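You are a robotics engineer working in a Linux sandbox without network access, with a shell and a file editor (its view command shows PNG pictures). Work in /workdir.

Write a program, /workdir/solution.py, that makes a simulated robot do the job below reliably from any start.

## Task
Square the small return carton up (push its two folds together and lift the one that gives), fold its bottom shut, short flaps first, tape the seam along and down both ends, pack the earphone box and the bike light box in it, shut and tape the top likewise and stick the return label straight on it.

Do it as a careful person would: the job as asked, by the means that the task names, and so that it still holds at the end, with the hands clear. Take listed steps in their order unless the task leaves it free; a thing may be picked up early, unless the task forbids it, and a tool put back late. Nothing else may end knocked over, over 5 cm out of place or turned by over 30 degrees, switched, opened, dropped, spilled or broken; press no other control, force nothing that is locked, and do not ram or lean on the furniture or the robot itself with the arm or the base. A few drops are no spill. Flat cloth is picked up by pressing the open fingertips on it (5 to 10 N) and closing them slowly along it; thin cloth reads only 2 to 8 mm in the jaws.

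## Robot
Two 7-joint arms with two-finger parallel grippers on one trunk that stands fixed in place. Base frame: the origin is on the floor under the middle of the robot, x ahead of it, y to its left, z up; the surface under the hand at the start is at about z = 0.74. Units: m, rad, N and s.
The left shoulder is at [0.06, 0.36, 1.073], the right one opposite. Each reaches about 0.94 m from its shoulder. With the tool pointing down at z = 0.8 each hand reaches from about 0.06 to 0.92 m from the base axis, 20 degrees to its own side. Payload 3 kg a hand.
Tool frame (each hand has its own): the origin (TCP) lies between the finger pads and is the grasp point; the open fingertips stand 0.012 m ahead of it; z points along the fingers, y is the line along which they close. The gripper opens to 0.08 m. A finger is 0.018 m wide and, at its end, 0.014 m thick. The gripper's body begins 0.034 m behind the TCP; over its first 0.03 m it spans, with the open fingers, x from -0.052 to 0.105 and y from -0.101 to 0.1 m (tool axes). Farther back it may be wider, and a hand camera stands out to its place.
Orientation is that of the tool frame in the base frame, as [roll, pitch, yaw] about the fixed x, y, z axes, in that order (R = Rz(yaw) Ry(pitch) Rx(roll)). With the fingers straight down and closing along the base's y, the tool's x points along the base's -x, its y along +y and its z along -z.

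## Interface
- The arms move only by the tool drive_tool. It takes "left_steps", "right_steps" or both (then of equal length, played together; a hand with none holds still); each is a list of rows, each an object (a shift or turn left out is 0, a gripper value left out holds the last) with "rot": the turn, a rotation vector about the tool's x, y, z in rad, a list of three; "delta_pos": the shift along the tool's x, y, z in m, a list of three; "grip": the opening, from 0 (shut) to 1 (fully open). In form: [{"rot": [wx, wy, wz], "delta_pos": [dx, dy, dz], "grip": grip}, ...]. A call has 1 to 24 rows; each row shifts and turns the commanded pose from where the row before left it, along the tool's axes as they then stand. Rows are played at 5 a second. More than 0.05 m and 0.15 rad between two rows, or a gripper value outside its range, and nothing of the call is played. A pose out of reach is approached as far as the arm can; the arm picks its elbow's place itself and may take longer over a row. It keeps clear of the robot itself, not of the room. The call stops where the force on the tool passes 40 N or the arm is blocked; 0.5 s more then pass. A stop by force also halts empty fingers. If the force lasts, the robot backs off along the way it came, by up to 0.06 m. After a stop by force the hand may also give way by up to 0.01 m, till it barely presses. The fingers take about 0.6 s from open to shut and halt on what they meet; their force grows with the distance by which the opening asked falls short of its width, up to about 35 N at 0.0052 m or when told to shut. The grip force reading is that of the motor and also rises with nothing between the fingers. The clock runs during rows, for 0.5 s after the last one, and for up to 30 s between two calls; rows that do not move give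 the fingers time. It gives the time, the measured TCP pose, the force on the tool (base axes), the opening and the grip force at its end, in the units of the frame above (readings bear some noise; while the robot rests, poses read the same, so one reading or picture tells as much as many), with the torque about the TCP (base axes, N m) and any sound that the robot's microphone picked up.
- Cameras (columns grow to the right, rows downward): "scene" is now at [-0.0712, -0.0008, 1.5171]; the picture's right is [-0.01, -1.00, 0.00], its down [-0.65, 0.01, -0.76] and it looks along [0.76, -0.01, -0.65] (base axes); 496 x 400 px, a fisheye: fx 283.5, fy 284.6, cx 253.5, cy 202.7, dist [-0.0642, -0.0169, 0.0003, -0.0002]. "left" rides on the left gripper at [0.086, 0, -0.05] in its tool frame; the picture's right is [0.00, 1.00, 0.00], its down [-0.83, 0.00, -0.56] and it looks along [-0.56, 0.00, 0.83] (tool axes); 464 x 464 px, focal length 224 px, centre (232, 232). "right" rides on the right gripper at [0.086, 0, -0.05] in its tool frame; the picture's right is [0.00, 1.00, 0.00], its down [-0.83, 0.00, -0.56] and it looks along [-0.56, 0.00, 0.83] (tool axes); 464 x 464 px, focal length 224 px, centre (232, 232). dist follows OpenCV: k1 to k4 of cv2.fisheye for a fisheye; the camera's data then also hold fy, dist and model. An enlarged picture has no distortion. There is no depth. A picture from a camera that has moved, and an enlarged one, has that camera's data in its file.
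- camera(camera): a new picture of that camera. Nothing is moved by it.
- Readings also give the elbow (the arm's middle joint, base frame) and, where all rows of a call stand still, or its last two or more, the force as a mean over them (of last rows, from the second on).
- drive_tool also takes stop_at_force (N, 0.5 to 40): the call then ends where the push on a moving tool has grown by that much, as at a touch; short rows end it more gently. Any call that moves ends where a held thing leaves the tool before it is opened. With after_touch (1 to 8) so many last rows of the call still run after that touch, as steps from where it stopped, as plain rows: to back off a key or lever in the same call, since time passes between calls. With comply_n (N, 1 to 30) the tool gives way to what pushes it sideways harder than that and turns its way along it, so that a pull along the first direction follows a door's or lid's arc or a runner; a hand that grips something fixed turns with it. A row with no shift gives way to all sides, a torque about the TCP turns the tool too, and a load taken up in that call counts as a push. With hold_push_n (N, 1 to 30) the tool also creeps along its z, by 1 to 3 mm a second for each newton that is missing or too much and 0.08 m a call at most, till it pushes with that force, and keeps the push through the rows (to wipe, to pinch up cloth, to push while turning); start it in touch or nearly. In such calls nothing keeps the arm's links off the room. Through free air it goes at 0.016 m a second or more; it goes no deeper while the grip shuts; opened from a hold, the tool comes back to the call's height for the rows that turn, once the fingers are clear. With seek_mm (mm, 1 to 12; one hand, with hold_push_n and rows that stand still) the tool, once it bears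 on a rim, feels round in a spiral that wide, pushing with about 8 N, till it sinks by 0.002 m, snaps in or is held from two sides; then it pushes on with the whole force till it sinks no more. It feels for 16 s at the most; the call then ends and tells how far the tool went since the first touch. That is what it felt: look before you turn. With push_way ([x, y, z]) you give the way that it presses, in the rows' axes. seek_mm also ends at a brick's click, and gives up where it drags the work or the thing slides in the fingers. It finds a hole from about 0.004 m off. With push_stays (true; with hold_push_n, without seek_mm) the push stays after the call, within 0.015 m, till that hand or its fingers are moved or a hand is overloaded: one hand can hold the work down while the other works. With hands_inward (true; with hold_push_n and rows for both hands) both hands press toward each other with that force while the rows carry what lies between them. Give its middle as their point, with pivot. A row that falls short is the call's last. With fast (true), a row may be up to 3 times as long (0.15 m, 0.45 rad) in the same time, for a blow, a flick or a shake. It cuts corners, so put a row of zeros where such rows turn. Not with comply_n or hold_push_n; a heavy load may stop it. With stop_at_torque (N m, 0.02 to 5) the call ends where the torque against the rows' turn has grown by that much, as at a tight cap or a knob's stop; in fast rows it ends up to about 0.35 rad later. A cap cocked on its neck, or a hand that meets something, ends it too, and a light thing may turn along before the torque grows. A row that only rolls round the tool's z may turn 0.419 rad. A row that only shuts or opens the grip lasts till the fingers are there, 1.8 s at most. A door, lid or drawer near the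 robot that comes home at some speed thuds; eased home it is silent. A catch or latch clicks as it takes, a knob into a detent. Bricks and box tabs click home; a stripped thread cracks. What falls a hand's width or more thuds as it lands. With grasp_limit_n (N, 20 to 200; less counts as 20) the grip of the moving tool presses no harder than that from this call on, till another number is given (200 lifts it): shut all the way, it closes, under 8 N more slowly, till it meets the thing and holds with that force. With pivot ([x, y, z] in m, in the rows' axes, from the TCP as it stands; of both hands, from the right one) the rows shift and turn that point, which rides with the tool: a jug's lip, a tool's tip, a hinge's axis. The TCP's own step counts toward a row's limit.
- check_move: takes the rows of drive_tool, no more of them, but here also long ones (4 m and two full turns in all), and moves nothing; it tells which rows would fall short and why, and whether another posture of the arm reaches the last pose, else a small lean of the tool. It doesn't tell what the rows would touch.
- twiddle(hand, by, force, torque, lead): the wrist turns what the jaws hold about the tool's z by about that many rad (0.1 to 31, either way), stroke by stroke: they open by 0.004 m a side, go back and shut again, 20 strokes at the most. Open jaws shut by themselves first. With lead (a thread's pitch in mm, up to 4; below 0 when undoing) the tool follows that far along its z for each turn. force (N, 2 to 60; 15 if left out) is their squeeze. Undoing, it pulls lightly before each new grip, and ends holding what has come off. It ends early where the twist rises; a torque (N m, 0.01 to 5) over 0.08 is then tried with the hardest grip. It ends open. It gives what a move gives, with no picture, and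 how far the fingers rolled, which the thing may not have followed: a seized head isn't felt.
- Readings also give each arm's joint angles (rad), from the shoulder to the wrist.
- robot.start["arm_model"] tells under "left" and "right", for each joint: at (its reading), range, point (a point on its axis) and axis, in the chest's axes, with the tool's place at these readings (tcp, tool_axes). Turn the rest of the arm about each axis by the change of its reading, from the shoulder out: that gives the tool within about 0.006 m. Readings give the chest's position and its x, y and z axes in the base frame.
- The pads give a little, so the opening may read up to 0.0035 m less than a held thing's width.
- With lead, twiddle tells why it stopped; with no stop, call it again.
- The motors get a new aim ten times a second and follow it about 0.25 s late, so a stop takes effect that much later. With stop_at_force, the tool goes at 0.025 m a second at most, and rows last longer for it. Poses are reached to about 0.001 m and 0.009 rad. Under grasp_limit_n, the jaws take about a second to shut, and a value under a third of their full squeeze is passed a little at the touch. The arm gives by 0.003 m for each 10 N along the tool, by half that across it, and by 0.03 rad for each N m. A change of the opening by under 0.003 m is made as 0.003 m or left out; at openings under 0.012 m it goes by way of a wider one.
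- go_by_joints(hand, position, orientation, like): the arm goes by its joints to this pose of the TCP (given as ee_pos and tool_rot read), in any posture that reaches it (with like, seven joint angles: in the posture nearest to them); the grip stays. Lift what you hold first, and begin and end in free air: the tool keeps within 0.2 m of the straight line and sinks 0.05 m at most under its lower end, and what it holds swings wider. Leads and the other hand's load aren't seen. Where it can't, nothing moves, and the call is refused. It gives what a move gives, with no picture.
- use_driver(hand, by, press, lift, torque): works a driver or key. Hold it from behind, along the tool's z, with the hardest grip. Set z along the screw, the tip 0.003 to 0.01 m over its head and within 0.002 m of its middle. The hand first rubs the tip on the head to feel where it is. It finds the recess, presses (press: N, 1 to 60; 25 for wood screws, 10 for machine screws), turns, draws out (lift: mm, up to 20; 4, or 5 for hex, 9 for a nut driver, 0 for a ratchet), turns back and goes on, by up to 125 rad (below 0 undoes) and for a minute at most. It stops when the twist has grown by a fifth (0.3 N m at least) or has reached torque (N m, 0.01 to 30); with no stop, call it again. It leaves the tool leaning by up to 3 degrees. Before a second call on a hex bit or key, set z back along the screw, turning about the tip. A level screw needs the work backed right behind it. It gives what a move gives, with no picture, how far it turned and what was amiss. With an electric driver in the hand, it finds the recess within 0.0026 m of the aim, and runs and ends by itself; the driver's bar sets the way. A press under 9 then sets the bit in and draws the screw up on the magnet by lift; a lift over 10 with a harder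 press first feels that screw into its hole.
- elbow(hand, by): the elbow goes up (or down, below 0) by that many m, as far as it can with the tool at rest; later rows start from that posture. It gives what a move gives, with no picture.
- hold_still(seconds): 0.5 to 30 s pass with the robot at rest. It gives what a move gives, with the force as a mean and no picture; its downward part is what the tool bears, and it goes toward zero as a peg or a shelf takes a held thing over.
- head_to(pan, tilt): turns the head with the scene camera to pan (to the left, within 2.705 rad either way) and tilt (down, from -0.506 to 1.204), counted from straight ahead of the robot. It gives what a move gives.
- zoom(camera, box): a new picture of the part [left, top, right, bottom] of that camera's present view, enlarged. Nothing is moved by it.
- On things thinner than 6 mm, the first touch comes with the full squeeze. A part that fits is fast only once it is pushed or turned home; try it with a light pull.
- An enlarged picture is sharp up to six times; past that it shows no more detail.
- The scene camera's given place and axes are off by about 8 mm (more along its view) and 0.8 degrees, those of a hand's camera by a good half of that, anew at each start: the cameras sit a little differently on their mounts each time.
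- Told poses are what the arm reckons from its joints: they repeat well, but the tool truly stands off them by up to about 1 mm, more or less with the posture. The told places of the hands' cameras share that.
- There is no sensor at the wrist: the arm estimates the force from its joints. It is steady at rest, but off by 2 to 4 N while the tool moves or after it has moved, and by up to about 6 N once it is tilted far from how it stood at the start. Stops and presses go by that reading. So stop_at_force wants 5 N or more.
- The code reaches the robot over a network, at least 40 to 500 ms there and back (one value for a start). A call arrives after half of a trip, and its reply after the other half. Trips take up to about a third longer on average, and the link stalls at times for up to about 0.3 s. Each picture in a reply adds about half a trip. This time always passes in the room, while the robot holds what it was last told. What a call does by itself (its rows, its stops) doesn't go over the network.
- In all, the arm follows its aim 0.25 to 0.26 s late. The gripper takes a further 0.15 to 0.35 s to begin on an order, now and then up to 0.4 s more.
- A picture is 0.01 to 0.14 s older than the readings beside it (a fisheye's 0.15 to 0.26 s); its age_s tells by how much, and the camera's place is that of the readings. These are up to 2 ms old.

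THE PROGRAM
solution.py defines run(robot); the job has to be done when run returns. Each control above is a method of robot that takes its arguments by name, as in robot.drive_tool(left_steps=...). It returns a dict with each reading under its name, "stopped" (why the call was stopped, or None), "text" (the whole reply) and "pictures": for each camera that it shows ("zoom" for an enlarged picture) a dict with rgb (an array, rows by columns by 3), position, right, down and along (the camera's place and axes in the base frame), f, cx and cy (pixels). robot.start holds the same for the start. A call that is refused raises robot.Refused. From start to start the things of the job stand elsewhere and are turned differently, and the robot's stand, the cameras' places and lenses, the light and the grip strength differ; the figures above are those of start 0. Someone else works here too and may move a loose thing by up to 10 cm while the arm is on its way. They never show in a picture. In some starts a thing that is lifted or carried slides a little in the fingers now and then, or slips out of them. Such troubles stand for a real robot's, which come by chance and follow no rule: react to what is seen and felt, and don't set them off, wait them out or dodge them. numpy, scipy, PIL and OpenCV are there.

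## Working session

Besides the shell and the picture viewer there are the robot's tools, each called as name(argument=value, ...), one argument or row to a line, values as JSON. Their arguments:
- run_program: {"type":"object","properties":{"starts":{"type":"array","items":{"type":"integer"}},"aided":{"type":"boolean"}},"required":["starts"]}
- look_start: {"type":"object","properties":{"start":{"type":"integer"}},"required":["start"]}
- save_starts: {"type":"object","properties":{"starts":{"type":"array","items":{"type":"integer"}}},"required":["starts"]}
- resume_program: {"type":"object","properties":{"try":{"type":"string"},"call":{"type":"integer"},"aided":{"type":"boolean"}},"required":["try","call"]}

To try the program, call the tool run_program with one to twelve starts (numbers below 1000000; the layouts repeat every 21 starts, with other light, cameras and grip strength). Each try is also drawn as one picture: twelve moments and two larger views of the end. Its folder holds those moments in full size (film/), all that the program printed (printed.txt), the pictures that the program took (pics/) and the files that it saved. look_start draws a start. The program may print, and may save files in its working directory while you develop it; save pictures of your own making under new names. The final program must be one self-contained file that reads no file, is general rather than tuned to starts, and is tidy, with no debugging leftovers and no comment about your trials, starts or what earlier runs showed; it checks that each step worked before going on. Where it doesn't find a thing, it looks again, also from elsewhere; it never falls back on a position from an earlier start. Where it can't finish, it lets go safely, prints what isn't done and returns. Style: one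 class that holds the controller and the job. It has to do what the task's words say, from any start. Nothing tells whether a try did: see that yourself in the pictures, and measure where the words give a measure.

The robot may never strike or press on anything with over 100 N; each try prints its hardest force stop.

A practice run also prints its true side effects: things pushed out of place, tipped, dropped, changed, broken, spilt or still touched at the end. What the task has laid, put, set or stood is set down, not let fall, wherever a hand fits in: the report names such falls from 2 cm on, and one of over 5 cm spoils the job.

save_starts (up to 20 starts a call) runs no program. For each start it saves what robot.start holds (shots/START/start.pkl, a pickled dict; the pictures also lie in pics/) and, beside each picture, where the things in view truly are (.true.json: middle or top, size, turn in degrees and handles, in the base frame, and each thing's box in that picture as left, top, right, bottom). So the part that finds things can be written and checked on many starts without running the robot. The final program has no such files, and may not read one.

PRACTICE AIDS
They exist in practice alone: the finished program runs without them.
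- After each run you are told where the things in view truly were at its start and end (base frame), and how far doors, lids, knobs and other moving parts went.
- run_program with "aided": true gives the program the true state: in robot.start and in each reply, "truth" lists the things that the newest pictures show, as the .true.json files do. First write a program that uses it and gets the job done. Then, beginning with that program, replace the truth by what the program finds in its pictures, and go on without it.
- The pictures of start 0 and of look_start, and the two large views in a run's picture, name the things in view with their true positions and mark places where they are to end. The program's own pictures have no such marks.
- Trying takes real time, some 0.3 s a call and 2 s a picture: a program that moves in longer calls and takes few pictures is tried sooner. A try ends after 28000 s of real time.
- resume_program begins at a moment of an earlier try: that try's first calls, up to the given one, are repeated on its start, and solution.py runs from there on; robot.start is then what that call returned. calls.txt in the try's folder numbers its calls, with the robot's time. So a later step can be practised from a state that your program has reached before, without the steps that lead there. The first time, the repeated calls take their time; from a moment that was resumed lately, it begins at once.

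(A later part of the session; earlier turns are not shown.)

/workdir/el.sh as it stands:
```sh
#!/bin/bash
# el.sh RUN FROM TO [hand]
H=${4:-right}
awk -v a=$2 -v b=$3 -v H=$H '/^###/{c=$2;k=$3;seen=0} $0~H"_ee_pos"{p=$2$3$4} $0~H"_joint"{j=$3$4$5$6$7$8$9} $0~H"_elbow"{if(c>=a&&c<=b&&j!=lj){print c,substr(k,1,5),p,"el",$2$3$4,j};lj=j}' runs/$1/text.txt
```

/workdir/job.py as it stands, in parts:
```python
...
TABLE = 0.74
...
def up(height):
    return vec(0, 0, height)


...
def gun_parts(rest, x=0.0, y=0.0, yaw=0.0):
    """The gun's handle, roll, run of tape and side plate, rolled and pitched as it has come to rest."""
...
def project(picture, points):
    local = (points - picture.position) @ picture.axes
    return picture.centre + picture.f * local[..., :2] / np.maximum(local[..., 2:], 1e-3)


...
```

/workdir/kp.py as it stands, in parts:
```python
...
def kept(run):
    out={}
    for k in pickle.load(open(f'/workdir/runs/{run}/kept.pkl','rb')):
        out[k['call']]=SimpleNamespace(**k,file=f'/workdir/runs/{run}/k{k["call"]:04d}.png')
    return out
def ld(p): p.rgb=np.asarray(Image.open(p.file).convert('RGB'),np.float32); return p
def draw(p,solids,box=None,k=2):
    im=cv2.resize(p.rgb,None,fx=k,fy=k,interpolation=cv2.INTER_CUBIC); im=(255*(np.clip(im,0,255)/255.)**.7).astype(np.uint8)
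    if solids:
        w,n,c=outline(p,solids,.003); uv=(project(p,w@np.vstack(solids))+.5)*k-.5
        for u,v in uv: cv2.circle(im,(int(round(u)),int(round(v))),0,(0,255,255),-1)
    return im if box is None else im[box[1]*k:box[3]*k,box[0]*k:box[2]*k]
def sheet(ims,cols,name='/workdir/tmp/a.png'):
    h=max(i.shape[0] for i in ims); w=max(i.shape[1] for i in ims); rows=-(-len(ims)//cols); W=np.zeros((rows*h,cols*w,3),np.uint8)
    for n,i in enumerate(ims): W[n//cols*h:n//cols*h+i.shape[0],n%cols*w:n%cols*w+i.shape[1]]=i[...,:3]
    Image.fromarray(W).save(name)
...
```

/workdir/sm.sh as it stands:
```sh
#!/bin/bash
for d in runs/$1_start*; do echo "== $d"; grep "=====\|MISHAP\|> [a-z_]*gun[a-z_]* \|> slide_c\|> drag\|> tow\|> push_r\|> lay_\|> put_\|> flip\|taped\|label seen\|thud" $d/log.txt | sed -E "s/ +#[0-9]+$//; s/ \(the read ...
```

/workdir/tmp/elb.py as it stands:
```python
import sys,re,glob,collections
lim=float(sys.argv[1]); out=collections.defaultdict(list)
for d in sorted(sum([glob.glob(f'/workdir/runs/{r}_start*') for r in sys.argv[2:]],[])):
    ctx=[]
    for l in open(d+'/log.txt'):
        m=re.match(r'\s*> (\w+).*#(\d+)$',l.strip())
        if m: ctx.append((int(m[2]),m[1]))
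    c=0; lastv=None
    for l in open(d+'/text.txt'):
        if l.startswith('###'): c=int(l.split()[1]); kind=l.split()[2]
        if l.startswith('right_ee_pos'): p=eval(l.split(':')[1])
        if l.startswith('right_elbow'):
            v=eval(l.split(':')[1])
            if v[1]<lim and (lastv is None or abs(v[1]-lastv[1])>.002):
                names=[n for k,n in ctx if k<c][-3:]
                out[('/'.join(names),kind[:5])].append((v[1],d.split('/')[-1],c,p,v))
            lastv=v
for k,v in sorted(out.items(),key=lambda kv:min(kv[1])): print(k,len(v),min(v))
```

run_program(
  starts=[1,4,10,16,2,8],
  aided=true,
)

```text
start 1: the program ran to its end; ended at 1215 s after 551 calls; force stops 0; side effects: none; picture: runs/083_start1/film.png
truly, at the start (base frame, m): small return carton middle [0.658, 0.227, 0.742], turned -62.0 degrees; earphone box middle [0.612, 0.441, 0.757], turned 65.0 degrees; small return carton inside top [0.621, 0.207, 0.818], turned -62.0 degrees; bike light box middle [0.643, 0.555, 0.76], turned -48.0 degrees; return label middle [0.635, -0.325, 0.815], turned -113.0 degrees; small return carton back bottom flap middle [0.653, 0.055, 0.751], turned to 0.0 degrees (shut 90.0, open 0.0); small return carton left bottom flap middle [0.569, 0.219, 0.748], turned to 0.0 degrees (shut 90.0, open 0.0); small return carton left wall middle [0.642, 0.258, 0.748], turned to 2.0 degrees (shut 90.0, open 0.0); small return carton front bottom flap middle [0.582, 0.187, 0.742], turned to 0.0 degrees (shut 90.0, open 0.0); small return carton back wall middle [0.729, 0.095, 0.751], turned to 178.0 degrees (shut 90.0, open 0.0); small return carton left top flap middle [0.714, 0.297, 0.748], turned to 0.0 degrees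 (shut 90.0, open 0.0); small return carton back top flap middle [0.805, 0.136, 0.751], turned to 0.0 degrees (shut 90.0, open 0.0); small return carton front top flap middle [0.734, 0.268, 0.742], turned to 0.0 degrees (shut 90.0, open 0.0)
truly, at the end (base frame, m): small return carton middle [0.679, 0.303, 0.79], turned -11.0 degrees; bike light box middle [0.667, 0.229, 0.797], turned -11.0 degrees; return label middle [0.635, -0.325, 0.815], turned -113.0 degrees; small return carton left top flap middle [0.594, 0.242, 0.835], turned to 88.6 degrees (shut 90.0, open 0.0); small return carton front top flap middle [0.673, 0.273, 0.862], turned to 51.7 degrees (shut 90.0, open 0.0); small return carton back top flap middle [0.66, 0.18, 0.862], turned to 51.8 degrees (shut 90.0, open 0.0); small return carton left wall middle [0.557, 0.248, 0.79], turned to 87.7 degrees (shut 90.0, open 0.0); small return carton right top flap middle [0.738, 0.211, 0.835], turned to 88.7 degrees (shut 90.0, open 0.0); label feeder middle [0.665, -0.338, 0.777], turned -113.0 degrees; small return carton back wall middle [0.654, 0.151, 0.79], turned to 92.3 degrees (shut 90.0, open 0.0)
truly, parts that move: small return carton back bottom flap turns from 90 (shut) to 0 (open) degrees: 0 at the start, -2.2 to 90.3 on the way, 90 at the end; small return carton left bottom flap turns from 90 (shut) to 0 (open) degrees: 0 at the start, -0.3 to 123.5 on the way, 89.7 at the end; small return carton left wall turns from 90 (shut) to 0 (open) degrees: 2 at the start, 2 to 135 on the way, 87.7 at the end; small return carton front bottom flap turns from 90 (shut) to 0 (open) degrees: 0 at the start, 0 to 90.3 on the way, 90 at the end; small return carton back wall turns from 90 (shut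) to 0 (open) degrees: 178 at the start, 45 to 178 on the way, 92.3 at the end; small return carton left top flap turns from 90 (shut) to 0 (open) degrees: 0 at the start, -0.9 to 110.8 on the way, 88.6 at the end; small return carton back top flap turns from 90 (shut) to 0 (open) degrees: 0 at the start, -51.8 to 88.3 on the way, 51.8 at the end; small return carton front top flap turns from 90 (shut) to 0 (open) degrees: 0 at the start, -51.6 to 88.5 on the way, 51.7 at the end
Mishap: stopped in row 2 (left hand): the held thing left the tool; the commanded pose is now the measured one
Mishap: stopped in row 16 (right hand): the held thing left the tool; the commanded pose is now the measured one
The tape gun is not back in its place.
FAILED in tape2 RuntimeError('the tape gun cannot be brought back to its place')

start 4: the program ran to its end; ended at 1375 s after 655 calls; force stops 0; side effects: none; picture: runs/083_start4/film.png
truly, at the start (base frame, m): small return carton middle [0.655, 0.216, 0.742], turned -69.0 degrees; earphone box middle [0.607, 0.414, 0.757], turned -32.0 degrees; small return carton inside top [0.615, 0.2, 0.818], turned -69.0 degrees; bike light box middle [0.798, 0.469, 0.76], turned -116.0 degrees; return label middle [0.718, -0.36, 0.815], turned -64.0 degrees; small return carton back bottom flap middle [0.629, 0.045, 0.751], turned to 0.0 degrees (shut 90.0, open 0.0); small return carton right bottom flap middle [0.646, 0.013, 0.744], turned to -0.0 degrees (shut 90.0, open 0.0); small return carton back wall middle [0.709, 0.076, 0.751], turned to 178.0 degrees (shut 90.0, open 0.0); red tape gun middle [0.738, -0.129, 0.769], turned -5.0 degrees; small return carton front bottom flap middle [0.574, 0.184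, 0.742], turned to 0.0 degrees (shut 90.0, open 0.0); small return carton left bottom flap middle [0.565, 0.218, 0.748], turned to 0.0 degrees (shut 90.0, open 0.0); small return carton left wall middle [0.642, 0.248, 0.748], turned to 2.0 degrees (shut 90.0, open 0.0); small return carton back top flap middle [0.79, 0.108, 0.751], turned to 0.0 degrees (shut 90.0, open 0.0); label feeder middle [0.748, -0.346, 0.777], turned -64.0 degrees; small return carton left top flap middle [0.719, 0.278, 0.748], turned to 0.0 degrees (shut 90.0, open 0.0)
truly, at the end (base frame, m): small return carton middle [0.641, 0.166, 0.79], turned -10.0 degrees; return label middle [0.636, 0.127, 0.84], turned -99.0 degrees; small return carton left top flap middle [0.558, 0.103, 0.834], turned to 89.7 degrees (shut 90.0, open 0.0); small return carton front top flap middle [0.635, 0.128, 0.838], turned to 90.0 degrees (shut 90.0, open 0.0); small return carton left wall middle [0.52, 0.109, 0.79], turned to 88.1 degrees (shut 90.0, open 0.0); small return carton back top flap middle [0.626, 0.051, 0.838], turned to 89.9 degrees (shut 90.0, open 0.0); small return carton right top flap middle [0.703, 0.076, 0.834], turned to 89.7 degrees (shut 90.0, open 0.0)
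truly, parts that move: small return carton back bottom flap turns from 90 (shut) to 0 (open) degrees: 0 at the start, -9.6 to 90.2 on the way, 90 at the end; small return carton right bottom flap turns from 90 (shut) to 0 (open) degrees: -0 at the start, -0 to 116.5 on the way, 89.7 at the end; small return carton back wall turns from 90 (shut) to 0 (open) degrees: 178 at the start, 45 to 178 on the way, 91.9 at the end; small return carton front bottom flap turns from 90 (shut) to 0 (open) degrees: 0 at the start, -7 to 90.3 on the way, 90 at the end; small return carton left bottom flap turns from 90 (shut) to 0 (open) degrees: 0 at the start, 0 to 120 on the way, 89.7 at the end; small return carton left wall turns from 90 (shut) to 0 (open) degrees: 2 at the start, 2 to 135 on the way, 88.1 at the end; small return carton back top flap turns from 90 (shut) to 0 (open) degrees: 0 at the start, -52.8 to 90.3 on the way, 89.9 at the end; small return carton left top flap turns from 90 (shut) to 0 (open) degrees: 0 at the start, -0.5 to 117 on the way, 89.7 at the end
Mishap: stopped in row 10 (left hand): the held thing left the tool; the commanded pose is now the measured one
Mishap: the tape gun has slid in the fingers
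DONE up to label

start 10: the program ran to its end; ended at 1434 s after 654 calls; force stops 0; side effects: none; picture: runs/083_start10/film.png
truly, at the start (base frame, m): earphone box middle [0.776, 0.346, 0.757], turned -1.0 degrees; small return carton inside top [0.685, 0.118, 0.818], turned -106.0 degrees; bike light box middle [0.922, 0.302, 0.76], turned 164.0 degrees; return label middle [0.749, -0.492, 0.815], turned -74.0 degrees; red tape gun middle [0.76, -0.252, 0.769], turned 4.0 degrees; small return carton left bottom flap middle [0.656, 0.163, 0.748], turned to 0.0 degrees (shut 90.0, open 0.0); small return carton right wall middle [0.675, -0.072, 0.744], turned to 2.0 degrees (shut 90.0, open 0.0); small return carton front bottom flap middle [0.643, 0.13, 0.742], turned to 0.0 degrees (shut 90.0, open 0.0); small return carton right bottom flap middle [0.596, -0.049, 0.744], turned to -0.0 degrees (shut 90.0, open 0.0); small return carton back wall middle [0.685, -0.038, 0.751], turned to 178.0 degrees (shut 90.0, open 0.0); small return carton back top flap middle [0.768, -0.061, 0.751], turned to 0.0 degrees (shut 90.0, open 0.0); small return carton back bottom flap middle [0.602, -0.014, 0.751], turned to 0.0 degrees (shut 90.0, open 0.0); small return carton left wall middle [0.735, 0.14, 0.748], turned to 2.0 degrees (shut 90.0, open 0.0); label feeder middle [0.781, -0.482, 0.777], turned -74.0 degrees
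truly, at the end (base frame, m): small return carton middle [0.66, 0.079, 0.79], turned -22.0 degrees; return label middle [0.648, 0.042, 0.84], turned -112.0 degrees; small return carton left top flap middle [0.566, 0.035, 0.834], turned to 89.7 degrees (shut 90.0, open 0.0); small return carton front top flap middle [0.646, 0.044, 0.838], turned to 89.8 degrees (shut 90.0, open 0.0); small return carton back top flap middle [0.623, -0.03, 0.838], turned to 89.9 degrees (shut 90.0, open 0.0); small return carton left wall middle [0.53, 0.048, 0.79], turned to 87.8 degrees (shut 90.0, open 0.0)
truly, parts that move: small return carton left bottom flap turns from 90 (shut) to 0 (open) degrees: 0 at the start, 0 to 121 on the way, 89.7 at the end; small return carton right wall turns from 90 (shut) to 0 (open) degrees: 2 at the start, 2 to 92.6 on the way, 87.8 at the end; small return carton front bottom flap turns from 90 (shut) to 0 (open) degrees: 0 at the start, -2.1 to 90.3 on the way, 89.9 at the end; small return carton right bottom flap turns from 90 (shut) to 0 (open) degrees: -0 at the start, -0.4 to 112.2 on the way, 89.7 at the end; small return carton back wall turns from 90 (shut) to 0 (open) degrees: 178 at the start, 45 to 178 on the way, 92.2 at the end; small return carton back top flap turns from 90 (shut) to 0 (open) degrees: 0 at the start, -52.2 to 90.3 on the way, 89.9 at the end; small return carton back bottom flap turns from 90 (shut) to 0 (open) degrees: 0 at the start, -3.1 to 90.3 on the way, 89.9 at the end; small return carton left wall turns from 90 (shut) to 0 (open) degrees: 2 at the start, 2 to 135 on the way, 87.8 at the end
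DONE up to label

start 16: the program ran to its end; ended at 1593 s after 642 calls; force stops 0; side effects: none; picture: runs/083_start16/film.png
truly, at the start (base frame, m): small return carton middle [0.658, 0.023, 0.742], turned -71.0 degrees; earphone box middle [0.874, 0.115, 0.757], turned 29.0 degrees; small return carton inside top [0.618, 0.01, 0.818], turned -71.0 degrees; bike light box middle [0.725, 0.267, 0.76], turned 105.0 degrees; return label middle [0.627, -0.506, 0.815], turned -86.0 degrees; small return carton back bottom flap middle [0.624, -0.146, 0.751], turned to 0.0 degrees (shut 90.0, open 0.0); red tape gun middle [0.752, -0.32, 0.769], turned -4.0 degrees; small return carton back wall middle [0.706, -0.119, 0.751], turned to 178.0 degrees (shut 90.0, open 0.0); label feeder middle [0.66, -0.503, 0.777], turned -86.0 degrees; small return carton front bottom flap middle [0.576, -0.005, 0.742], turned to 0.0 degrees (shut 90.0, open 0.0); small return carton back top flap middle [0.788, -0.091, 0.751], turned to 0.0 degrees (shut 90.0, open 0.0); small return carton left bottom flap middle [0.568, 0.03, 0.748], turned to 0.0 degrees (shut 90.0, open 0.0); small return carton left top flap middle [0.724, 0.083, 0.748], turned to 0.0 degrees (shut 90.0, open 0.0); small return carton left wall middle [0.646, 0.057, 0.748], turned to 2.0 degrees (shut 90.0, open 0.0)
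truly, at the end (base frame, m): small return carton middle [0.663, 0.078, 0.79], turned -19.0 degrees; return label middle [0.651, 0.039, 0.84], turned -108.0 degrees; small return carton left top flap middle [0.572, 0.029, 0.834], turned to 89.7 degrees (shut 90.0, open 0.0); small return carton back top flap middle [0.631, -0.033, 0.838], turned to 89.9 degrees (shut 90.0, open 0.0); small return carton front top flap middle [0.651, 0.041, 0.838], turned to 90.1 degrees (shut 90.0, open 0.0)
truly, parts that move: small return carton back bottom flap turns from 90 (shut) to 0 (open) degrees: 0 at the start, -2.2 to 90.3 on the way, 89.9 at the end; small return carton back wall turns from 90 (shut) to 0 (open) degrees: 178 at the start, 45 to 178 on the way, 92.2 at the end; small return carton front bottom flap turns from 90 (shut) to 0 (open) degrees: 0 at the start, -0.8 to 90.3 on the way, 89.9 at the end; small return carton back top flap turns from 90 (shut) to 0 (open) degrees: 0 at the start, -52.7 to 90.3 on the way, 89.9 at the end; small return carton left bottom flap turns from 90 (shut) to 0 (open) degrees: 0 at the start, 0 to 122.3 on the way, 89.7 at the end; small return carton left top flap turns from 90 (shut) to 0 (open) degrees: 0 at the start, -0.3 to 119.6 on the way, 89.7 at the end; small return carton left wall turns from 90 (shut) to 0 (open) degrees: 2 at the start, 2 to 135 on the way, 87.8 at the end; small return carton front top flap turns from 90 (shut) to 0 (open) degrees: 0 at the start, -52.6 to 90.3 on the way, 90.1 at the end
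Mishap: the bike light box is not in the hand
DONE up to label

start 2: the program ran to its end; ended at 1266 s after 569 calls; force stops 0; side effects: none; picture: runs/083_start2/film.png
truly, at the start (base frame, m): small return carton middle [0.673, 0.07, 0.742], turned -75.0 degrees; earphone box middle [0.629, 0.406, 0.757], turned -59.0 degrees; small return carton inside top [0.632, 0.059, 0.818], turned -75.0 degrees; bike light box middle [0.731, 0.257, 0.76], turned -91.0 degrees; return label middle [0.729, -0.461, 0.815], turned -100.0 degrees; small return carton left wall middle [0.664, 0.104, 0.748], turned to 2.0 degrees (shut 90.0, open 0.0); small return carton back bottom flap middle [0.628, -0.097, 0.751], turned to 0.0 degrees (shut 90.0, open 0.0); small return carton left top flap middle [0.744, 0.125, 0.748], turned to 0.0 degrees (shut 90.0, open 0.0); small return carton left bottom flap middle [0.584, 0.082, 0.748], turned to 0.0 degrees (shut 90.0, open 0.0); small return carton front top flap middle [0.756, 0.092, 0.742], turned to 0.0 degrees (shut 90.0, open 0.0); small return carton front bottom flap middle [0.59, 0.047, 0.742], turned to 0.0 degrees (shut 90.0, open 0.0); small return carton back wall middle [0.712, -0.075, 0.751], turned to 178.0 degrees (shut 90.0, open 0.0); red tape gun middle [0.705, -0.257, 0.769], turned 11.0 degrees; small return carton back top flap middle [0.795, -0.053, 0.751], turned to 0.0 degrees (shut 90.0, open 0.0)
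truly, at the end (base frame, m): small return carton middle [0.666, 0.075, 0.79], turned -18.0 degrees; return label middle [0.654, 0.037, 0.84], turned -107.0 degrees; small return carton left top flap middle [0.576, 0.024, 0.834], turned to 89.9 degrees (shut 90.0, open 0.0); small return carton back top flap middle [0.637, -0.037, 0.838], turned to 89.9 degrees (shut 90.0, open 0.0); small return carton front top flap middle [0.654, 0.038, 0.838], turned to 90.2 degrees (shut 90.0, open 0.0)
truly, parts that move: small return carton left wall turns from 90 (shut) to 0 (open) degrees: 2 at the start, 2 to 135 on the way, 87.7 at the end; small return carton back bottom flap turns from 90 (shut) to 0 (open) degrees: 0 at the start, -2.2 to 90.2 on the way, 89.9 at the end; small return carton left top flap turns from 90 (shut) to 0 (open) degrees: 0 at the start, 0 to 113.1 on the way, 89.9 at the end; small return carton left bottom flap turns from 90 (shut) to 0 (open) degrees: 0 at the start, 0 to 121.6 on the way, 89.7 at the end; small return carton front top flap turns from 90 (shut) to 0 (open) degrees: 0 at the start, -52.5 to 90.3 on the way, 90.2 at the end; small return carton front bottom flap turns from 90 (shut) to 0 (open) degrees: 0 at the start, 0 to 90.3 on the way, 89.9 at the end; small return carton back wall turns from 90 (shut) to 0 (open) degrees: 178 at the start, 45 to 178 on the way, 92.3 at the end; small return carton back top flap turns from 90 (shut) to 0 (open) degrees: 0 at the start, -51.7 to 90.1 on the way, 89.9 at the end
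Mishap: stopped in row 12 (right hand): the held thing left the tool; the commanded pose is now the measured one
DONE up to label

start 8: the program ran to its end; ended at 1073 s after 515 calls; force stops 0; side effects: none; picture: runs/083_start8/film.png
truly, at the start (base frame, m): small return carton middle [0.667, 0.074, 0.742], turned -80.0 degrees; earphone box middle [0.896, 0.134, 0.757], turned -43.0 degrees; small return carton inside top [0.625, 0.067, 0.818], turned -80.0 degrees; bike light box middle [0.772, 0.453, 0.76], turned -126.0 degrees; return label middle [0.779, -0.524, 0.815], turned -82.0 degrees; red tape gun middle [0.759, -0.287, 0.769], turned 6.0 degrees; small return carton right bottom flap middle [0.616, -0.123, 0.744], turned to -0.0 degrees (shut 90.0, open 0.0); small return carton back bottom flap middle [0.607, -0.089, 0.751], turned to 0.0 degrees (shut 90.0, open 0.0); small return carton back wall middle [0.692, -0.074, 0.751], turned to 178.0 degrees (shut 90.0, open 0.0); small return carton back top flap middle [0.777, -0.06, 0.751], turned to 0.0 degrees (shut 90.0, open 0.0); small return carton left bottom flap middle [0.58, 0.094, 0.748], turned to 0.0 degrees (shut 90.0, open 0.0); small return carton left wall middle [0.661, 0.108, 0.748], turned to 2.0 degrees (shut 90.0, open 0.0); small return carton front bottom flap middle [0.582, 0.059, 0.742], turned to 0.0 degrees (shut 90.0, open 0.0); label feeder middle [0.811, -0.52, 0.777], turned -82.0 degrees; small return carton left top flap middle [0.742, 0.122, 0.748], turned to 0.0 degrees (shut 90.0, open 0.0)
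truly, at the end (base frame, m): small return carton middle [0.665, 0.072, 0.79], turned -18.0 degrees; return label middle [0.652, 0.034, 0.84], turned -109.0 degrees; small return carton left top flap middle [0.573, 0.022, 0.834], turned to 89.8 degrees (shut 90.0, open 0.0); small return carton back top flap middle [0.632, -0.039, 0.838], turned to 90.0 degrees (shut 90.0, open 0.0); small return carton front top flap middle [0.653, 0.035, 0.838], turned to 90.1 degrees (shut 90.0, open 0.0); small return carton back wall middle [0.62, -0.075, 0.79], turned to 91.4 degrees (shut 90.0, open 0.0)
truly, parts that move: small return carton right bottom flap turns from 90 (shut) to 0 (open) degrees: -0 at the start, -0.3 to 117.7 on the way, 89.7 at the end; small return carton back bottom flap turns from 90 (shut) to 0 (open) degrees: 0 at the start, -5.3 to 90.3 on the way, 90 at the end; small return carton back wall turns from 90 (shut) to 0 (open) degrees: 178 at the start, 45 to 178 on the way, 91.4 at the end; small return carton back top flap turns from 90 (shut) to 0 (open) degrees: 0 at the start, -52.2 to 90.2 on the way, 90 at the end; small return carton left bottom flap turns from 90 (shut) to 0 (open) degrees: 0 at the start, -0.1 to 120.6 on the way, 89.7 at the end; small return carton left wall turns from 90 (shut) to 0 (open) degrees: 2 at the start, 2 to 135 on the way, 88.6 at the end; small return carton front bottom flap turns from 90 (shut) to 0 (open) degrees: 0 at the start, -3.9 to 90.3 on the way, 90 at the end; small return carton left top flap turns from 90 (shut) to 0 (open) degrees: 0 at the start, 0 to 113.8 on the way, 89.8 at the end
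Mishap: the tape gun has slid in the fingers
DONE up to label
```

```bash
cd /workdir; ./sm.sh 083 | sed 's/np.float64(\([0-9]*\)[.0-9]*)/\1/g'; python3 tmp/elb.py -0.395 083 | cut -c1-200; tail -42 runs/083_start1/log.txt | grep -v "view_carton\|> park\|match" | cut -c1-170
```

```text
== runs/083_start1
|survey;|clear;|square;|stand;|fold1;|tape1;lay_strip;TAPED;|turn;flip;|pack;put_box_in (earphone box,);MISHAP (left hand): SLIP [put_box_in, take_box, shift];put_box_in (earphone box,);put_box_in (bike light box,);|fold2;|tape2;lay_strip;MISHAP (right hand): SLIP [lay_strip, take_gun];taped []:;slide_carton;topple_gun;topple_gun;topple_gun;topple_gun;topple_gun;topple_gun;slide_carton;topple_gun;topple_gun;topple_gun;drag_gun;
== runs/083_start10
|survey;|clear;|square;|stand;|fold1;|tape1;lay_strip;TAPED;|turn;flip;|pack;put_box_in (earphone box,);put_box_in (bike light box,);|fold2;|tape2;lay_strip;taped [near end, seam]:;push_round (92,);push_round (78,);slide_carton;lay_strip;TAPED;|label;push_round (92,);push_round (82,);label seen [-2.4 1.8] 0.4 0.96: true [-1.6 -1.6 -3. ] -0.6;label seen [-2.5 2.2] 0.6 0.95: true [-1.4 -1.2 -3. ] -0.4;
== runs/083_start16
|survey;|clear;MISHAP the bike light box is not in the hand [move_box, take_box];|square;|stand;|fold1;|tape1;lay_strip;taped [near end, seam]:;push_round (92,);push_round (91,);lay_strip;TAPED;|turn;flip;|pack;put_box_in (earphone box,);put_box_in (bike light box,);|fold2;|tape2;lay_strip;taped [near end, seam]:;push_round (92,);push_round (85,);lay_strip;TAPED;|label;label seen [-3.5 -0.7] 0.5 0.98: true [-2.1 -2.4 -3. ] 0.6;label seen [-3.5 -0.6] 0.6 0.95: true [-2.2 -2.2 -3. ] 0.7;
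== runs/083_start2
|survey;|clear;|square;|stand;|fold1;|tape1;lay_strip;TAPED;|turn;flip;|pack;put_box_in (earphone box,);put_box_in (bike light box,);|fold2;|tape2;lay_strip;MISHAP (right hand): SLIP [lay_strip, take_gun];taped []:;slide_carton;drag_gun;straighten_gun;slide_carton;lay_strip;TAPED;|label;label seen [-4.7 1.1] 0.2 0.85: true [-2.6 -1.6 -3. ] 0.2;label seen [-4.3 0.8] 0.0 0.87: true [-2.3 -1.8 -3. ] 0.0;
== runs/083_start4
|survey;|clear;MISHAP (left hand): SLIP [move_box, <lambda>, put_box_aside];|square;|stand;|fold1;|tape1;lay_strip;taped [near end, seam]:;push_round (92,);push_round (92,);lay_strip;TAPED;|turn;flip;|pack;put_box_in (earphone box,);put_box_in (bike light box,);|fold2;|tape2;lay_strip;MISHAP the tape gun has slid in the fingers [lay_strip, take_gun];taped []:;lay_strip;taped [near end, seam]:;push_round (92,);push_round (81,);slide_carton;lay_strip;TAPED;|label;label seen [-3.4 1.7] 0.6 0.99: true [-2.6 -0.1 -3. ] 0.6;label seen [-3.3 1.4] 0.4 0.98: true [-1.9 -1. -3. ] 0.5;
== runs/083_start8
|survey;|clear;|square;|stand;|fold1;|tape1;lay_strip;MISHAP the tape gun has slid in the fingers [lay_strip, take_gun];taped []:;lay_strip;TAPED;|turn;flip;|pack;put_box_in (earphone box,);put_box_in (bike light box,);|fold2;|tape2;lay_strip;TAPED;|label;label seen [-4.1 -0.2] -0.1 1.00: true [-3. -1.6 -3. ] -0.9;label seen [-3.9 -0.2] -0.1 1.00: true [-2. -1.2 -3. ] -1.0;
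('park/view_carton/lay_strip', 'drive') 16 (-0.429, '083_start16', 192, [0.71, -0.3124, 0.9306], [0.3129, -0.429, 1.267])
('park/view_carton/stick_label', 'drive') 4 (-0.4079, '083_start10', 595, [0.7212, -0.4985, 0.8194], [0.315, -0.4079, 1.2718])
('view_carton/search/lay_strip', 'drive') 2 (-0.4039, '083_start8', 186, [0.7097, -0.2494, 0.9302], [0.3139, -0.4039, 1.274])
('park/view_carton/stick_label', 'go_by') 1 (-0.4011, '083_start10', 592, [0.6873, -0.5141, 0.9004], [0.2601, -0.4011, 1.3279])
('view_end/search/stick_label', 'drive') 2 (-0.3982, '083_start2', 511, [0.71, -0.4562, 0.8196], [0.312, -0.3982, 1.278])
[1076 #488] found carton: (0.667 0.224 -12.7) | bb=90 bt=51.7 fb=90 ft=51.8 lb=89.7 lt=88.7 lw=87.7 rt=88.7 | d[-1.2 -1. ] -0.1 [([-0.001, 0.002, 0.761], -12.0, 0), ([-0.
  > search ('tape gun',) #488
[1082 #492] see tape gun 0.24 0.27 edge: (0.694 0.008 14.4)
  > topple_gun  #492
[1106 #501] found carton: (0.667 0.224 -12.8) | bb=90 bt=51.7 fb=90 ft=51.8 lb=89.7 lt=88.7 lw=87.7 rt=88.7 | d[-1.2 -1.3] -0.0 [([-0.001, 0.002, 0.761], -12.0, 0), ([-0.
  > search ('tape gun',) #501
[1113 #505] see tape gun 0.27 0.24 edge: (0.684 0.031 23.6)
  > topple_gun  #505
[1136 #514] found carton: (0.667 0.224 -12.7) | bb=90 bt=51.7 fb=90 ft=51.8 lb=89.7 lt=88.7 lw=87.7 rt=88.7 | d[-0.8 -1. ] -0.1 [([-0.0, 0.002, 0.761], -12.0, 0), ([-0.0,
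  > search ('tape gun',) #514
[1141 #518] see tape gun 0.24 0.19 edge: (0.671 0.051 31.9)
  > topple_gun  #518
[1167 #528] found carton: (0.668 0.228 -11.1) | bb=90 bt=51.7 fb=90 ft=51.7 lb=89.7 lt=88.7 lw=87.7 rt=88.7 | d[-1.  -1.7] -0.5 [([0.0, 0.001, 0.761], -11.0, 0), ([-0.001
  > search ('tape gun',) #528
[1172 #532] see tape gun 0.60 0.87 flat: (0.657 0.052 31.5)
  > drag_gun  #532
[1185 #536] gun pressed: l e[-0.5 -0.1 -0.1] F[1. 2. 1.] w80.0 r e[-0.5  2.4  7.6] F[ 0. -1. 10.] w54.9
[1190 #537] gun drawn: l e[-0.4 -0.1 -0.2] F[1. 1. 1.] w80.0 r e[0.5 2.3 6.4] F[1. 3. 7.] w54.6
[1204 #544] found carton: (0.668 0.228 -10.9) | bb=90 bt=51.8 fb=90 ft=51.7 lb=89.7 lt=88.6 lw=87.7 rt=88.7 | d[-1.4 -1.8] -0.6 [([-0.0, 0.002, 0.761], -11.0, 0), ([-0.00
  > search ('tape gun',) #544
[1209 #548] see tape gun 0.59 0.94 flat: (0.729 -0.120 1.9)
Traceback (most recent call last):
  File "solution.py", line 1860, in run
    try: step()
         ~~~~^^
  File "solution.py", line 1506, in tape_seam
    raise Trouble('the tape gun cannot be brought back to its place')
RuntimeError: the tape gun cannot be brought back to its place

[1209 #548] failed: l e[-0.  -0.1  0.1] F[2. 0. 1.] w80.0
```

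View /workdir/runs/083_start1/film.png

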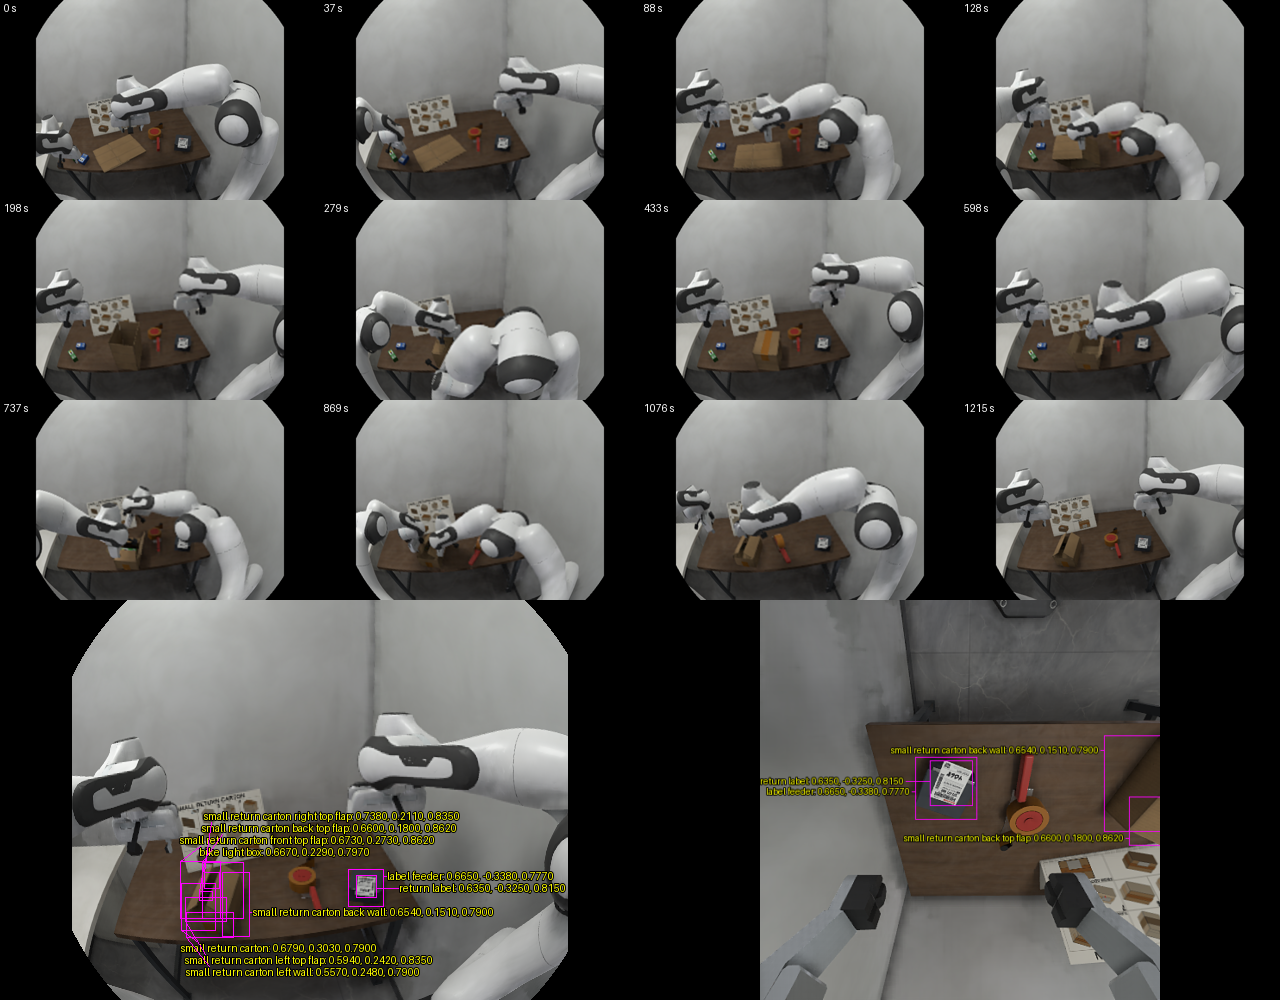

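```bash
cd /workdir && grep -n "see tape gun\|topple\|SLIP\|left the tool" runs/083_start1/log.txt | tail -26 | cut -c1-140; cat x_drop.py; python3 - <<'E'
import sys; sys.path.insert(0,'/workdir')
from kp import *
np.set_printoptions(precision=3)
for rest in ('on its edge','on its rim'):
    print(rest)
    for p in gun_parts(rest): print(p.min(0)-up(TABLE),p.max(0)-up(TABLE),p.mean(0)-up(TABLE))
K=kept('083_start1'); print([c for c in K if c>395])
E
```

```text
131:   !! MISHAP stopped in row 2 (left hand): the held thing left the tool; the commanded pose is now the measured one ['put_box_in', 'take
176:[823 #367] see tape gun 0.66 1.00 flat: (0.799 -0.153 -8.9) d[ 0.4 -1. ] -0.1 tilt 0 z 0.769
178:   !! 370 stopped in row 16 (right hand): the held thing left the tool; the commanded pose is now the measured one
179:   !! MISHAP stopped in row 16 (right hand): the held thing left the tool; the commanded pose is now the measured one ['lay_strip', 'tak
186:[854 #384] see tape gun 0.37 0.30 edge: (0.675 -0.135 -39.4) d[-18.7 -25.3] 1.4 tilt 90 z 0.786
194:[887 #399] see tape gun 0.21 0.49 edge: (0.675 -0.135 -39.2) d[-18.9 -25.2] 1.2 tilt 90 z 0.786
195:  > topple_gun  #399
201:[913 #412] see tape gun 0.31 0.32 edge: (0.687 -0.114 -30.6) d[-14.7 -27.6] 0.6 tilt 90 z 0.786
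202:  > topple_gun  #412
208:[940 #425] see tape gun 0.29 0.32 edge: (0.695 -0.091 -22.1)
209:  > topple_gun  #425
215:[969 #438] see tape gun 0.29 0.26 edge: (0.700 -0.066 -12.8)
216:  > topple_gun  #438
222:[997 #451] see tape gun 0.26 0.24 edge: (0.702 -0.040 -3.4)
223:  > topple_gun  #451
229:[1025 #464] see tape gun 0.25 0.29 edge: (0.701 -0.017 5.4)
230:  > topple_gun  #464
236:[1052 #477] see tape gun 0.24 0.25 edge: (0.695 0.008 14.4)
244:[1082 #492] see tape gun 0.24 0.27 edge: (0.694 0.008 14.4)
245:  > topple_gun  #492
251:[1113 #505] see tape gun 0.27 0.24 edge: (0.684 0.031 23.6)
252:  > topple_gun  #505
258:[1141 #518] see tape gun 0.24 0.19 edge: (0.671 0.051 31.9)
259:  > topple_gun  #518
265:[1172 #532] see tape gun 0.60 0.87 flat: (0.657 0.052 31.5)
274:[1209 #548] see tape gun 0.59 0.94 flat: (0.729 -0.120 1.9)


class Short(Dev):
    skipped = False
    def report(self, what):
        super().report(what)
        if what == 'overbent' and not self.skipped:
            self.skipped = True
            raise Trouble('forced')


def run(robot):
    d = Dev(robot); d.survey(); d.clear_work_area(); d.square_up(); d.stand_bottom_up(); d.fold_shut()
    rng = np.random.default_rng(int(abs(d.gun_home.x) * 1e6))
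    def carry(k):
        d.take_gun()
        a, b = d.carrying(HALF_L + 0.06, -0.17, -TAIL), d.roller(HALF_L + 0.04, -TAIL, 6)
        s = rng.uniform(.2, .8)
        mid = (a[0] * (1 - s) + b[0] * s, a[1] @ Rotation.from_rotvec(Rotation.from_matrix(a[1].T @ b[1]).as_rotvec() * s).as_matrix())
        if k == 1: d.go('right', a, step=0.03)
        if k == 2: d.go('right', d.carrying(0.01, -0.17, 0.03), step=0.03)
        if k == 3: d.go('right', d.carrying(0.1, -0.19, -0.05), step=0.03)
        if k == 4: d.go('right', a, mid, step=0.03)
        if k == 5: d.go('right', d.carrying(HALF_L + 0.06, -0.17, 0.03), step=0.03)
    for k in (4, 4, 1, 4):
        ok = d.attempt(carry, k)
        d.log('DROP', k, ok)
        if ok:
            d.grip('right', 0.05); d.wait(1); d.carried = None
            d.let_go()
        d.find_carton()
        ok = d.attempt(d.search, 'tape gun'); g = d.things['tape gun']
        if not ok: d.picture('right')
        d.log('   LANDED', d.calls, int(ok), d.rests['tape gun'], round(g.x, 3), round(g.y - d.gun_home.y, 3), round(g.yaw), d.fresh(3).get('red tape gun'))
        if not d.tidy_gun(): d.log('STUCK'); return
        d.bring_to_work_place()
    d.log('elbow', d.elbow)
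on its edge
[-0.15  -0.045  0.   ] [-0.018 -0.015  0.036] [-0.084 -0.03   0.018]
[-0.016 -0.054  0.007] [ 0.089 -0.005  0.113] [ 0.036 -0.03   0.06 ]
[ 0.076 -0.053  0.002] [ 0.157 -0.005  0.085] [ 0.124 -0.029  0.035]
[-0.043 -0.     0.004] [0.166 0.    0.078] [ 0.039 -0.     0.039]
on its rim
[-0.151  0.015  0.   ] [-0.023  0.045  0.066] [-0.087  0.03   0.033]
[-0.014  0.005  0.   ] [0.092 0.054 0.105] [0.039 0.029 0.052]
[0.085 0.005 0.049] [0.125 0.053 0.152] [0.104 0.029 0.116]
[-0.051 -0.     0.011] [0.129 0.    0.16 ] [ 0.031 -0.     0.073]
[399, 407, 408, 412, 420, 421, 425, 433, 434, 438, 446, 447, 451, 459, 460, 464, 472, 473, 477, 487, 488, 492, 500, 501, 505, 513, 514, 518, 527, 528, 532, 543, 544, 548]
```

```bash
cd /workdir && python3 - <<'E'
import sys; sys.path.insert(0,'/workdir')
from kp import *
K=kept('083_start1')
P={399:(0.675,-0.135,-39.2),412:(0.687,-0.114,-30.6),407:(0.687,-0.114,-30.6),408:(0.687,-0.114,-30.6),451:(.702,-.04,-3.4),447:(.702,-.04,-3.4)}
ims=[]
for c,pl in P.items():
    p=ld(K[c]); s=gun_parts('on its edge',*pl); uv=project(p,np.vstack(s)); m=uv.mean(0); x0,y0=np.clip(m-80,0,304).astype(int)
    ims.append(draw(p,s[:3],(x0,y0,x0+160,y0+160),3))
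sheet(ims,3)
E
./el.sh 083_start1 399 404; awk '/^### 40[12] /,/^### 403 /' runs/083_start1/text.txt | grep "^###\|right_ft\|right_tool\|heard"; grep -h -B1 -A7 "> topple" runs/0[67]*/log.txt | grep "see tape gun" | cut -c1-100 | head -40
```

```text
400 drive [0.6477,-0.2252,0.9508] el [0.2271,-0.313,1.35] [0.323,0.304,-0.103,1.991,0.044,0.85,-0.689]
401 drive [0.6479,-0.2258,0.8289] el [0.281,-0.2979,1.3051] [0.3,0.525,-0.075,2.014,0.068,0.606,-0.705]
402 drive [0.7065,-0.1537,0.8674] el [0.299,-0.2719,1.277] [0.382,0.641,-0.084,1.686,0.07,0.82,-0.618]
403 drive [0.707,-0.1541,0.9476] el [0.275,-0.2819,1.306] [0.38,0.522,-0.086,1.658,0.052,0.965,-0.607]
404 drive [0.5794,-0.3003,1.1614] el [0.1028,-0.3629,1.3967] [0.34,-0.127,-0.215,1.979,-0.024,1.283,0.134]
### 401 drive_tool {'right_steps': 16} 
right_tool_rot: [3.14, 0.0, -2.258]
right_ft_force: [-2.1, -2.1, 0.4]
### 402 drive_tool {'right_steps': 16} 
right_tool_rot: [3.14, -0.002, -2.257]
right_ft_force: [0.4, -3.3, -1.9]
### 403 drive_tool {'right_steps': 2} 
[439 #213] see tape gun 1.34 0.12 rim: (0.875 -0.117 203.9)
[450 #219] see tape gun 1.32 0.11 rim: (0.876 -0.116 203.9)
[461 #225] see tape gun 1.31 0.12 rim: (0.876 -0.117 203.8)
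[473 #231] see tape gun 1.32 0.13 rim: (0.876 -0.116 203.8)
[484 #237] see tape gun 1.30 0.12 rim: (0.876 -0.116 203.9)
[495 #243] see tape gun 1.30 0.11 rim: (0.875 -0.116 203.9)
[448 #234] see tape gun 1.17 0.15 rim: (0.666 -0.048 257.8) d[ 28.1 -10.9] -1.8 tilt 90 z 0.789
[471 #243] see tape gun 1.10 0.11 rim: (0.627 -0.028 240.8)
[491 #250] see tape gun 0.91 0.23 rim: (0.590 0.007 221.8)
[510 #257] see tape gun 1.12 0.27 rim: (0.572 0.041 202.8)
[528 #264] see tape gun 1.20 0.21 rim: (0.569 0.078 185.1)
[545 #271] see tape gun 0.46 0.76 flat: (0.521 0.118 258.5)
[676 #384] see tape gun 0.14 0.22 rim: (0.739 0.125 -94.4)
[702 #397] see tape gun 0.02 0.07 rim: (0.720 0.216 -85.7)
[1068 #520] see tape gun 0.18 0.16 rim: (0.730 0.023 -107.0)
[1100 #534] see tape gun 0.60 0.89 flat: (0.657 0.065 -145.6)
[1570 #767] see tape gun 0.24 0.16 rim: (0.855 0.067 -120.9)
[1605 #781] see tape gun 0.36 0.23 back: (0.984 0.011 106.3)
[494 #275] see tape gun 0.14 0.13 rim: (0.791 0.154 -98.5)
[523 #291] see tape gun 0.14 0.13 rim: (0.792 0.154 -100.1)
[560 #313] see tape gun 0.02 0.02 rim: (0.843 0.130 -152.2)
[590 #328] see tape gun 0.02 0.00 False: (0.843 0.130 -152.2)
[593 #330] see tape gun 0.02 0.00 False: (0.843 0.130 -152.2)
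[1038 #554] see tape gun 0.29 0.18 rim: (0.658 -0.052 -97.9)
[1064 #567] see tape gun 0.60 0.84 flat: (0.586 -0.037 -132.8)
[1281 #677] see tape gun 0.30 0.18 rim: (0.830 0.053 -98.7)
[1309 #690] see tape gun 0.34 0.17 back: (0.956 0.044 80.4)
[510 #223] see tape gun 0.37 0.24 edge: (0.882 -0.186 -131.0)
[543 #236] see tape gun 0.39 0.22 edge: (0.886 -0.189 -129.1)
[575 #249] see tape gun 0.40 0.26 edge: (0.890 -0.191 -126.5)
[608 #262] see tape gun 0.41 0.20 edge: (0.893 -0.194 -124.5)
[641 #275] see tape gun 0.41 0.23 edge: (0.896 -0.195 -122.6)
[949 #486] see tape gun 0.31 0.29 rim: (0.864 -0.110 -177.6)
[979 #500] see tape gun 0.49 0.83 flat: (0.863 -0.050 133.5)
[1226 #536] see tape gun 0.25 0.21 rim: (0.722 -0.014 -92.6) d[27.5 -4.3] -1.4 tilt 90 z 0.789
[1264 #551] see tape gun 0.61 0.73 flat: (0.649 0.020 -138.9)
[682 #351] see tape gun 0.24 0.30 rim: (0.799 -0.132 -169.2)
[709 #363] see tape gun 0.53 0.86 flat: (0.795 -0.038 165.2)
```

View /workdir/tmp/a.png

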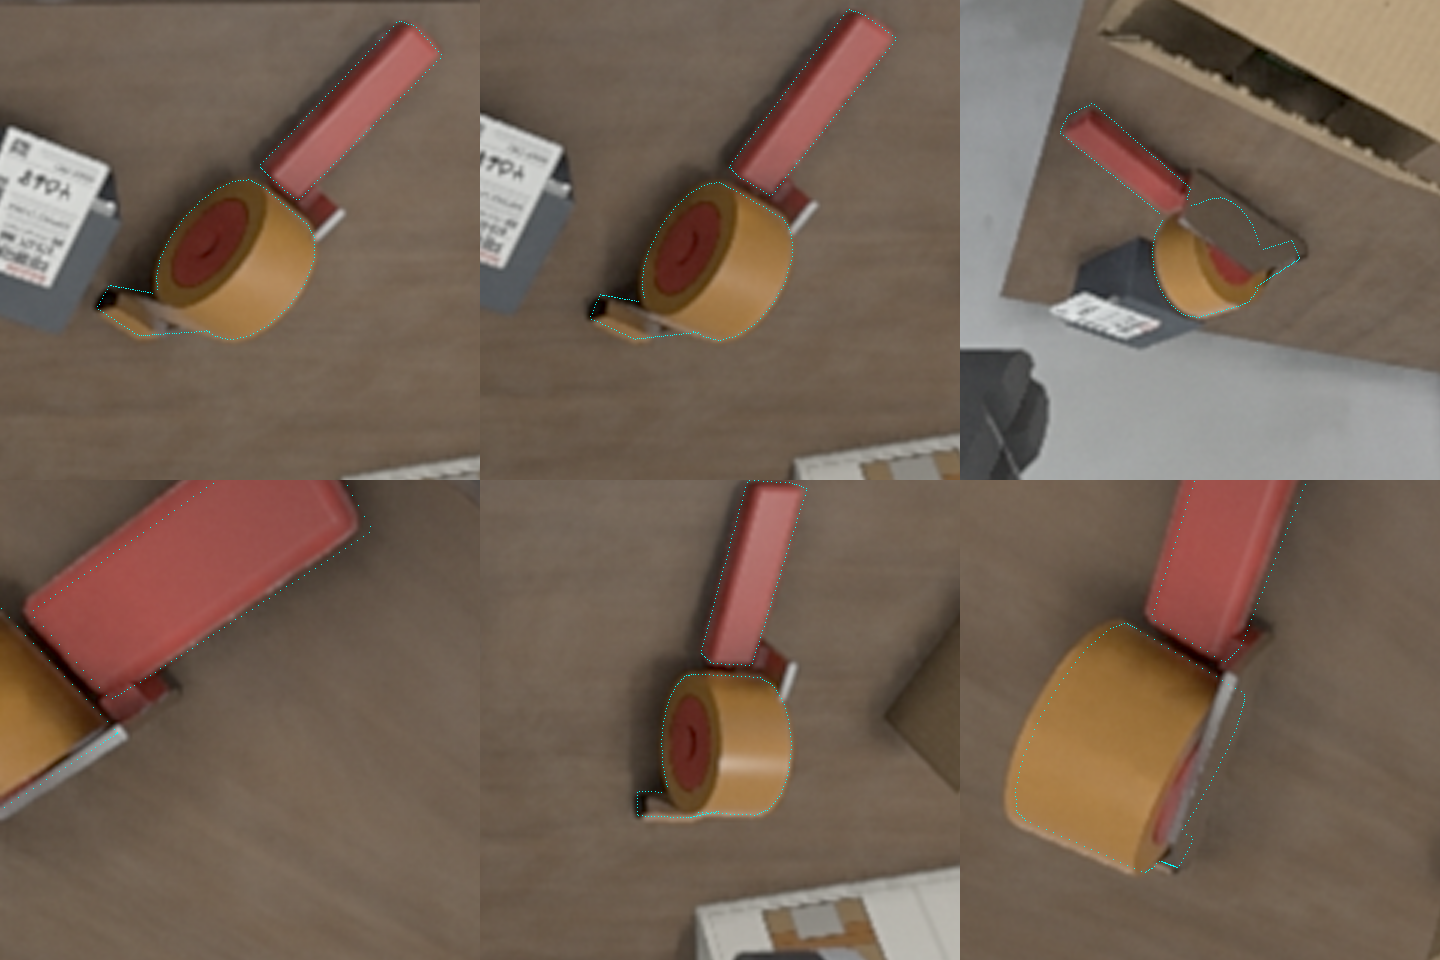

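```bash
cd /workdir && cat mk2.py; sed -n 120,150p dev.py; cat x_end.py
```

```text
import sys, pickle, re
first, last = sys.argv[1:3]
s = open('job.py').read() + open('dev.py').read().replace("FIRST, LAST = 'survey', 'label'", f"FIRST, LAST = {first!r}, {last!r}")
if len(sys.argv) > 3:
    b = open(sys.argv[3], 'rb').read(); s = s.replace('STATE = None', 'STATE = %r' % b); print('resume at call', pickle.loads(b)['calls'])
import os
if os.environ.get('X'): s += open(os.environ['X']).read()
open('solution.py', 'w').write(s); compile(s, 'solution.py', 'exec')
        for n, (_, step) in list(zip(NAMES, self.steps()))[NAMES.index(FIRST):NAMES.index(LAST) + 1]:
            self.log('=====', n, 'call', self.calls, 'clock', self.now['clock']); self.elbow = (0, 0)
            try: step()
            except Exception as e:
                self.log(traceback.format_exc()[-900:]); print('FAILED in', n, repr(e)[:200]); self.report('failed'); self.let_go(); return
            self.wait(0.5)
            self.log('elbow', self.elbow)
            st = dict({k: getattr(self, k) for k in plain}, carton=f(self.carton), gun_home=f(self.gun_home), things={k: f(v) for k, v in self.things.items()},
                      aim={h: (p.tolist(), R.tolist()) for h, (p, R) in self.aim.items()}, mounts={h: (p.tolist(), R.tolist()) for h, (p, R) in self.mounts.items()})
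            pickle.dump(st, open(f'after_{n}.pkl', 'wb'))
        if LAST == 'label': self.end_views()
        self.log('END', self.now['clock'], time.process_time()); print('DONE up to', LAST)


def run(robot):
    Dev(robot).run()


class Ends(Dev):
    def seam_shows_tape(self):
        r = super().seam_shows_tape()
        if r and 'far end' not in self.taped:
            self.park('left'); self.log('taped? BARE:'); self.end_shows_tape('far end')
        return r


def run(robot):
    Ends(robot).run()
```

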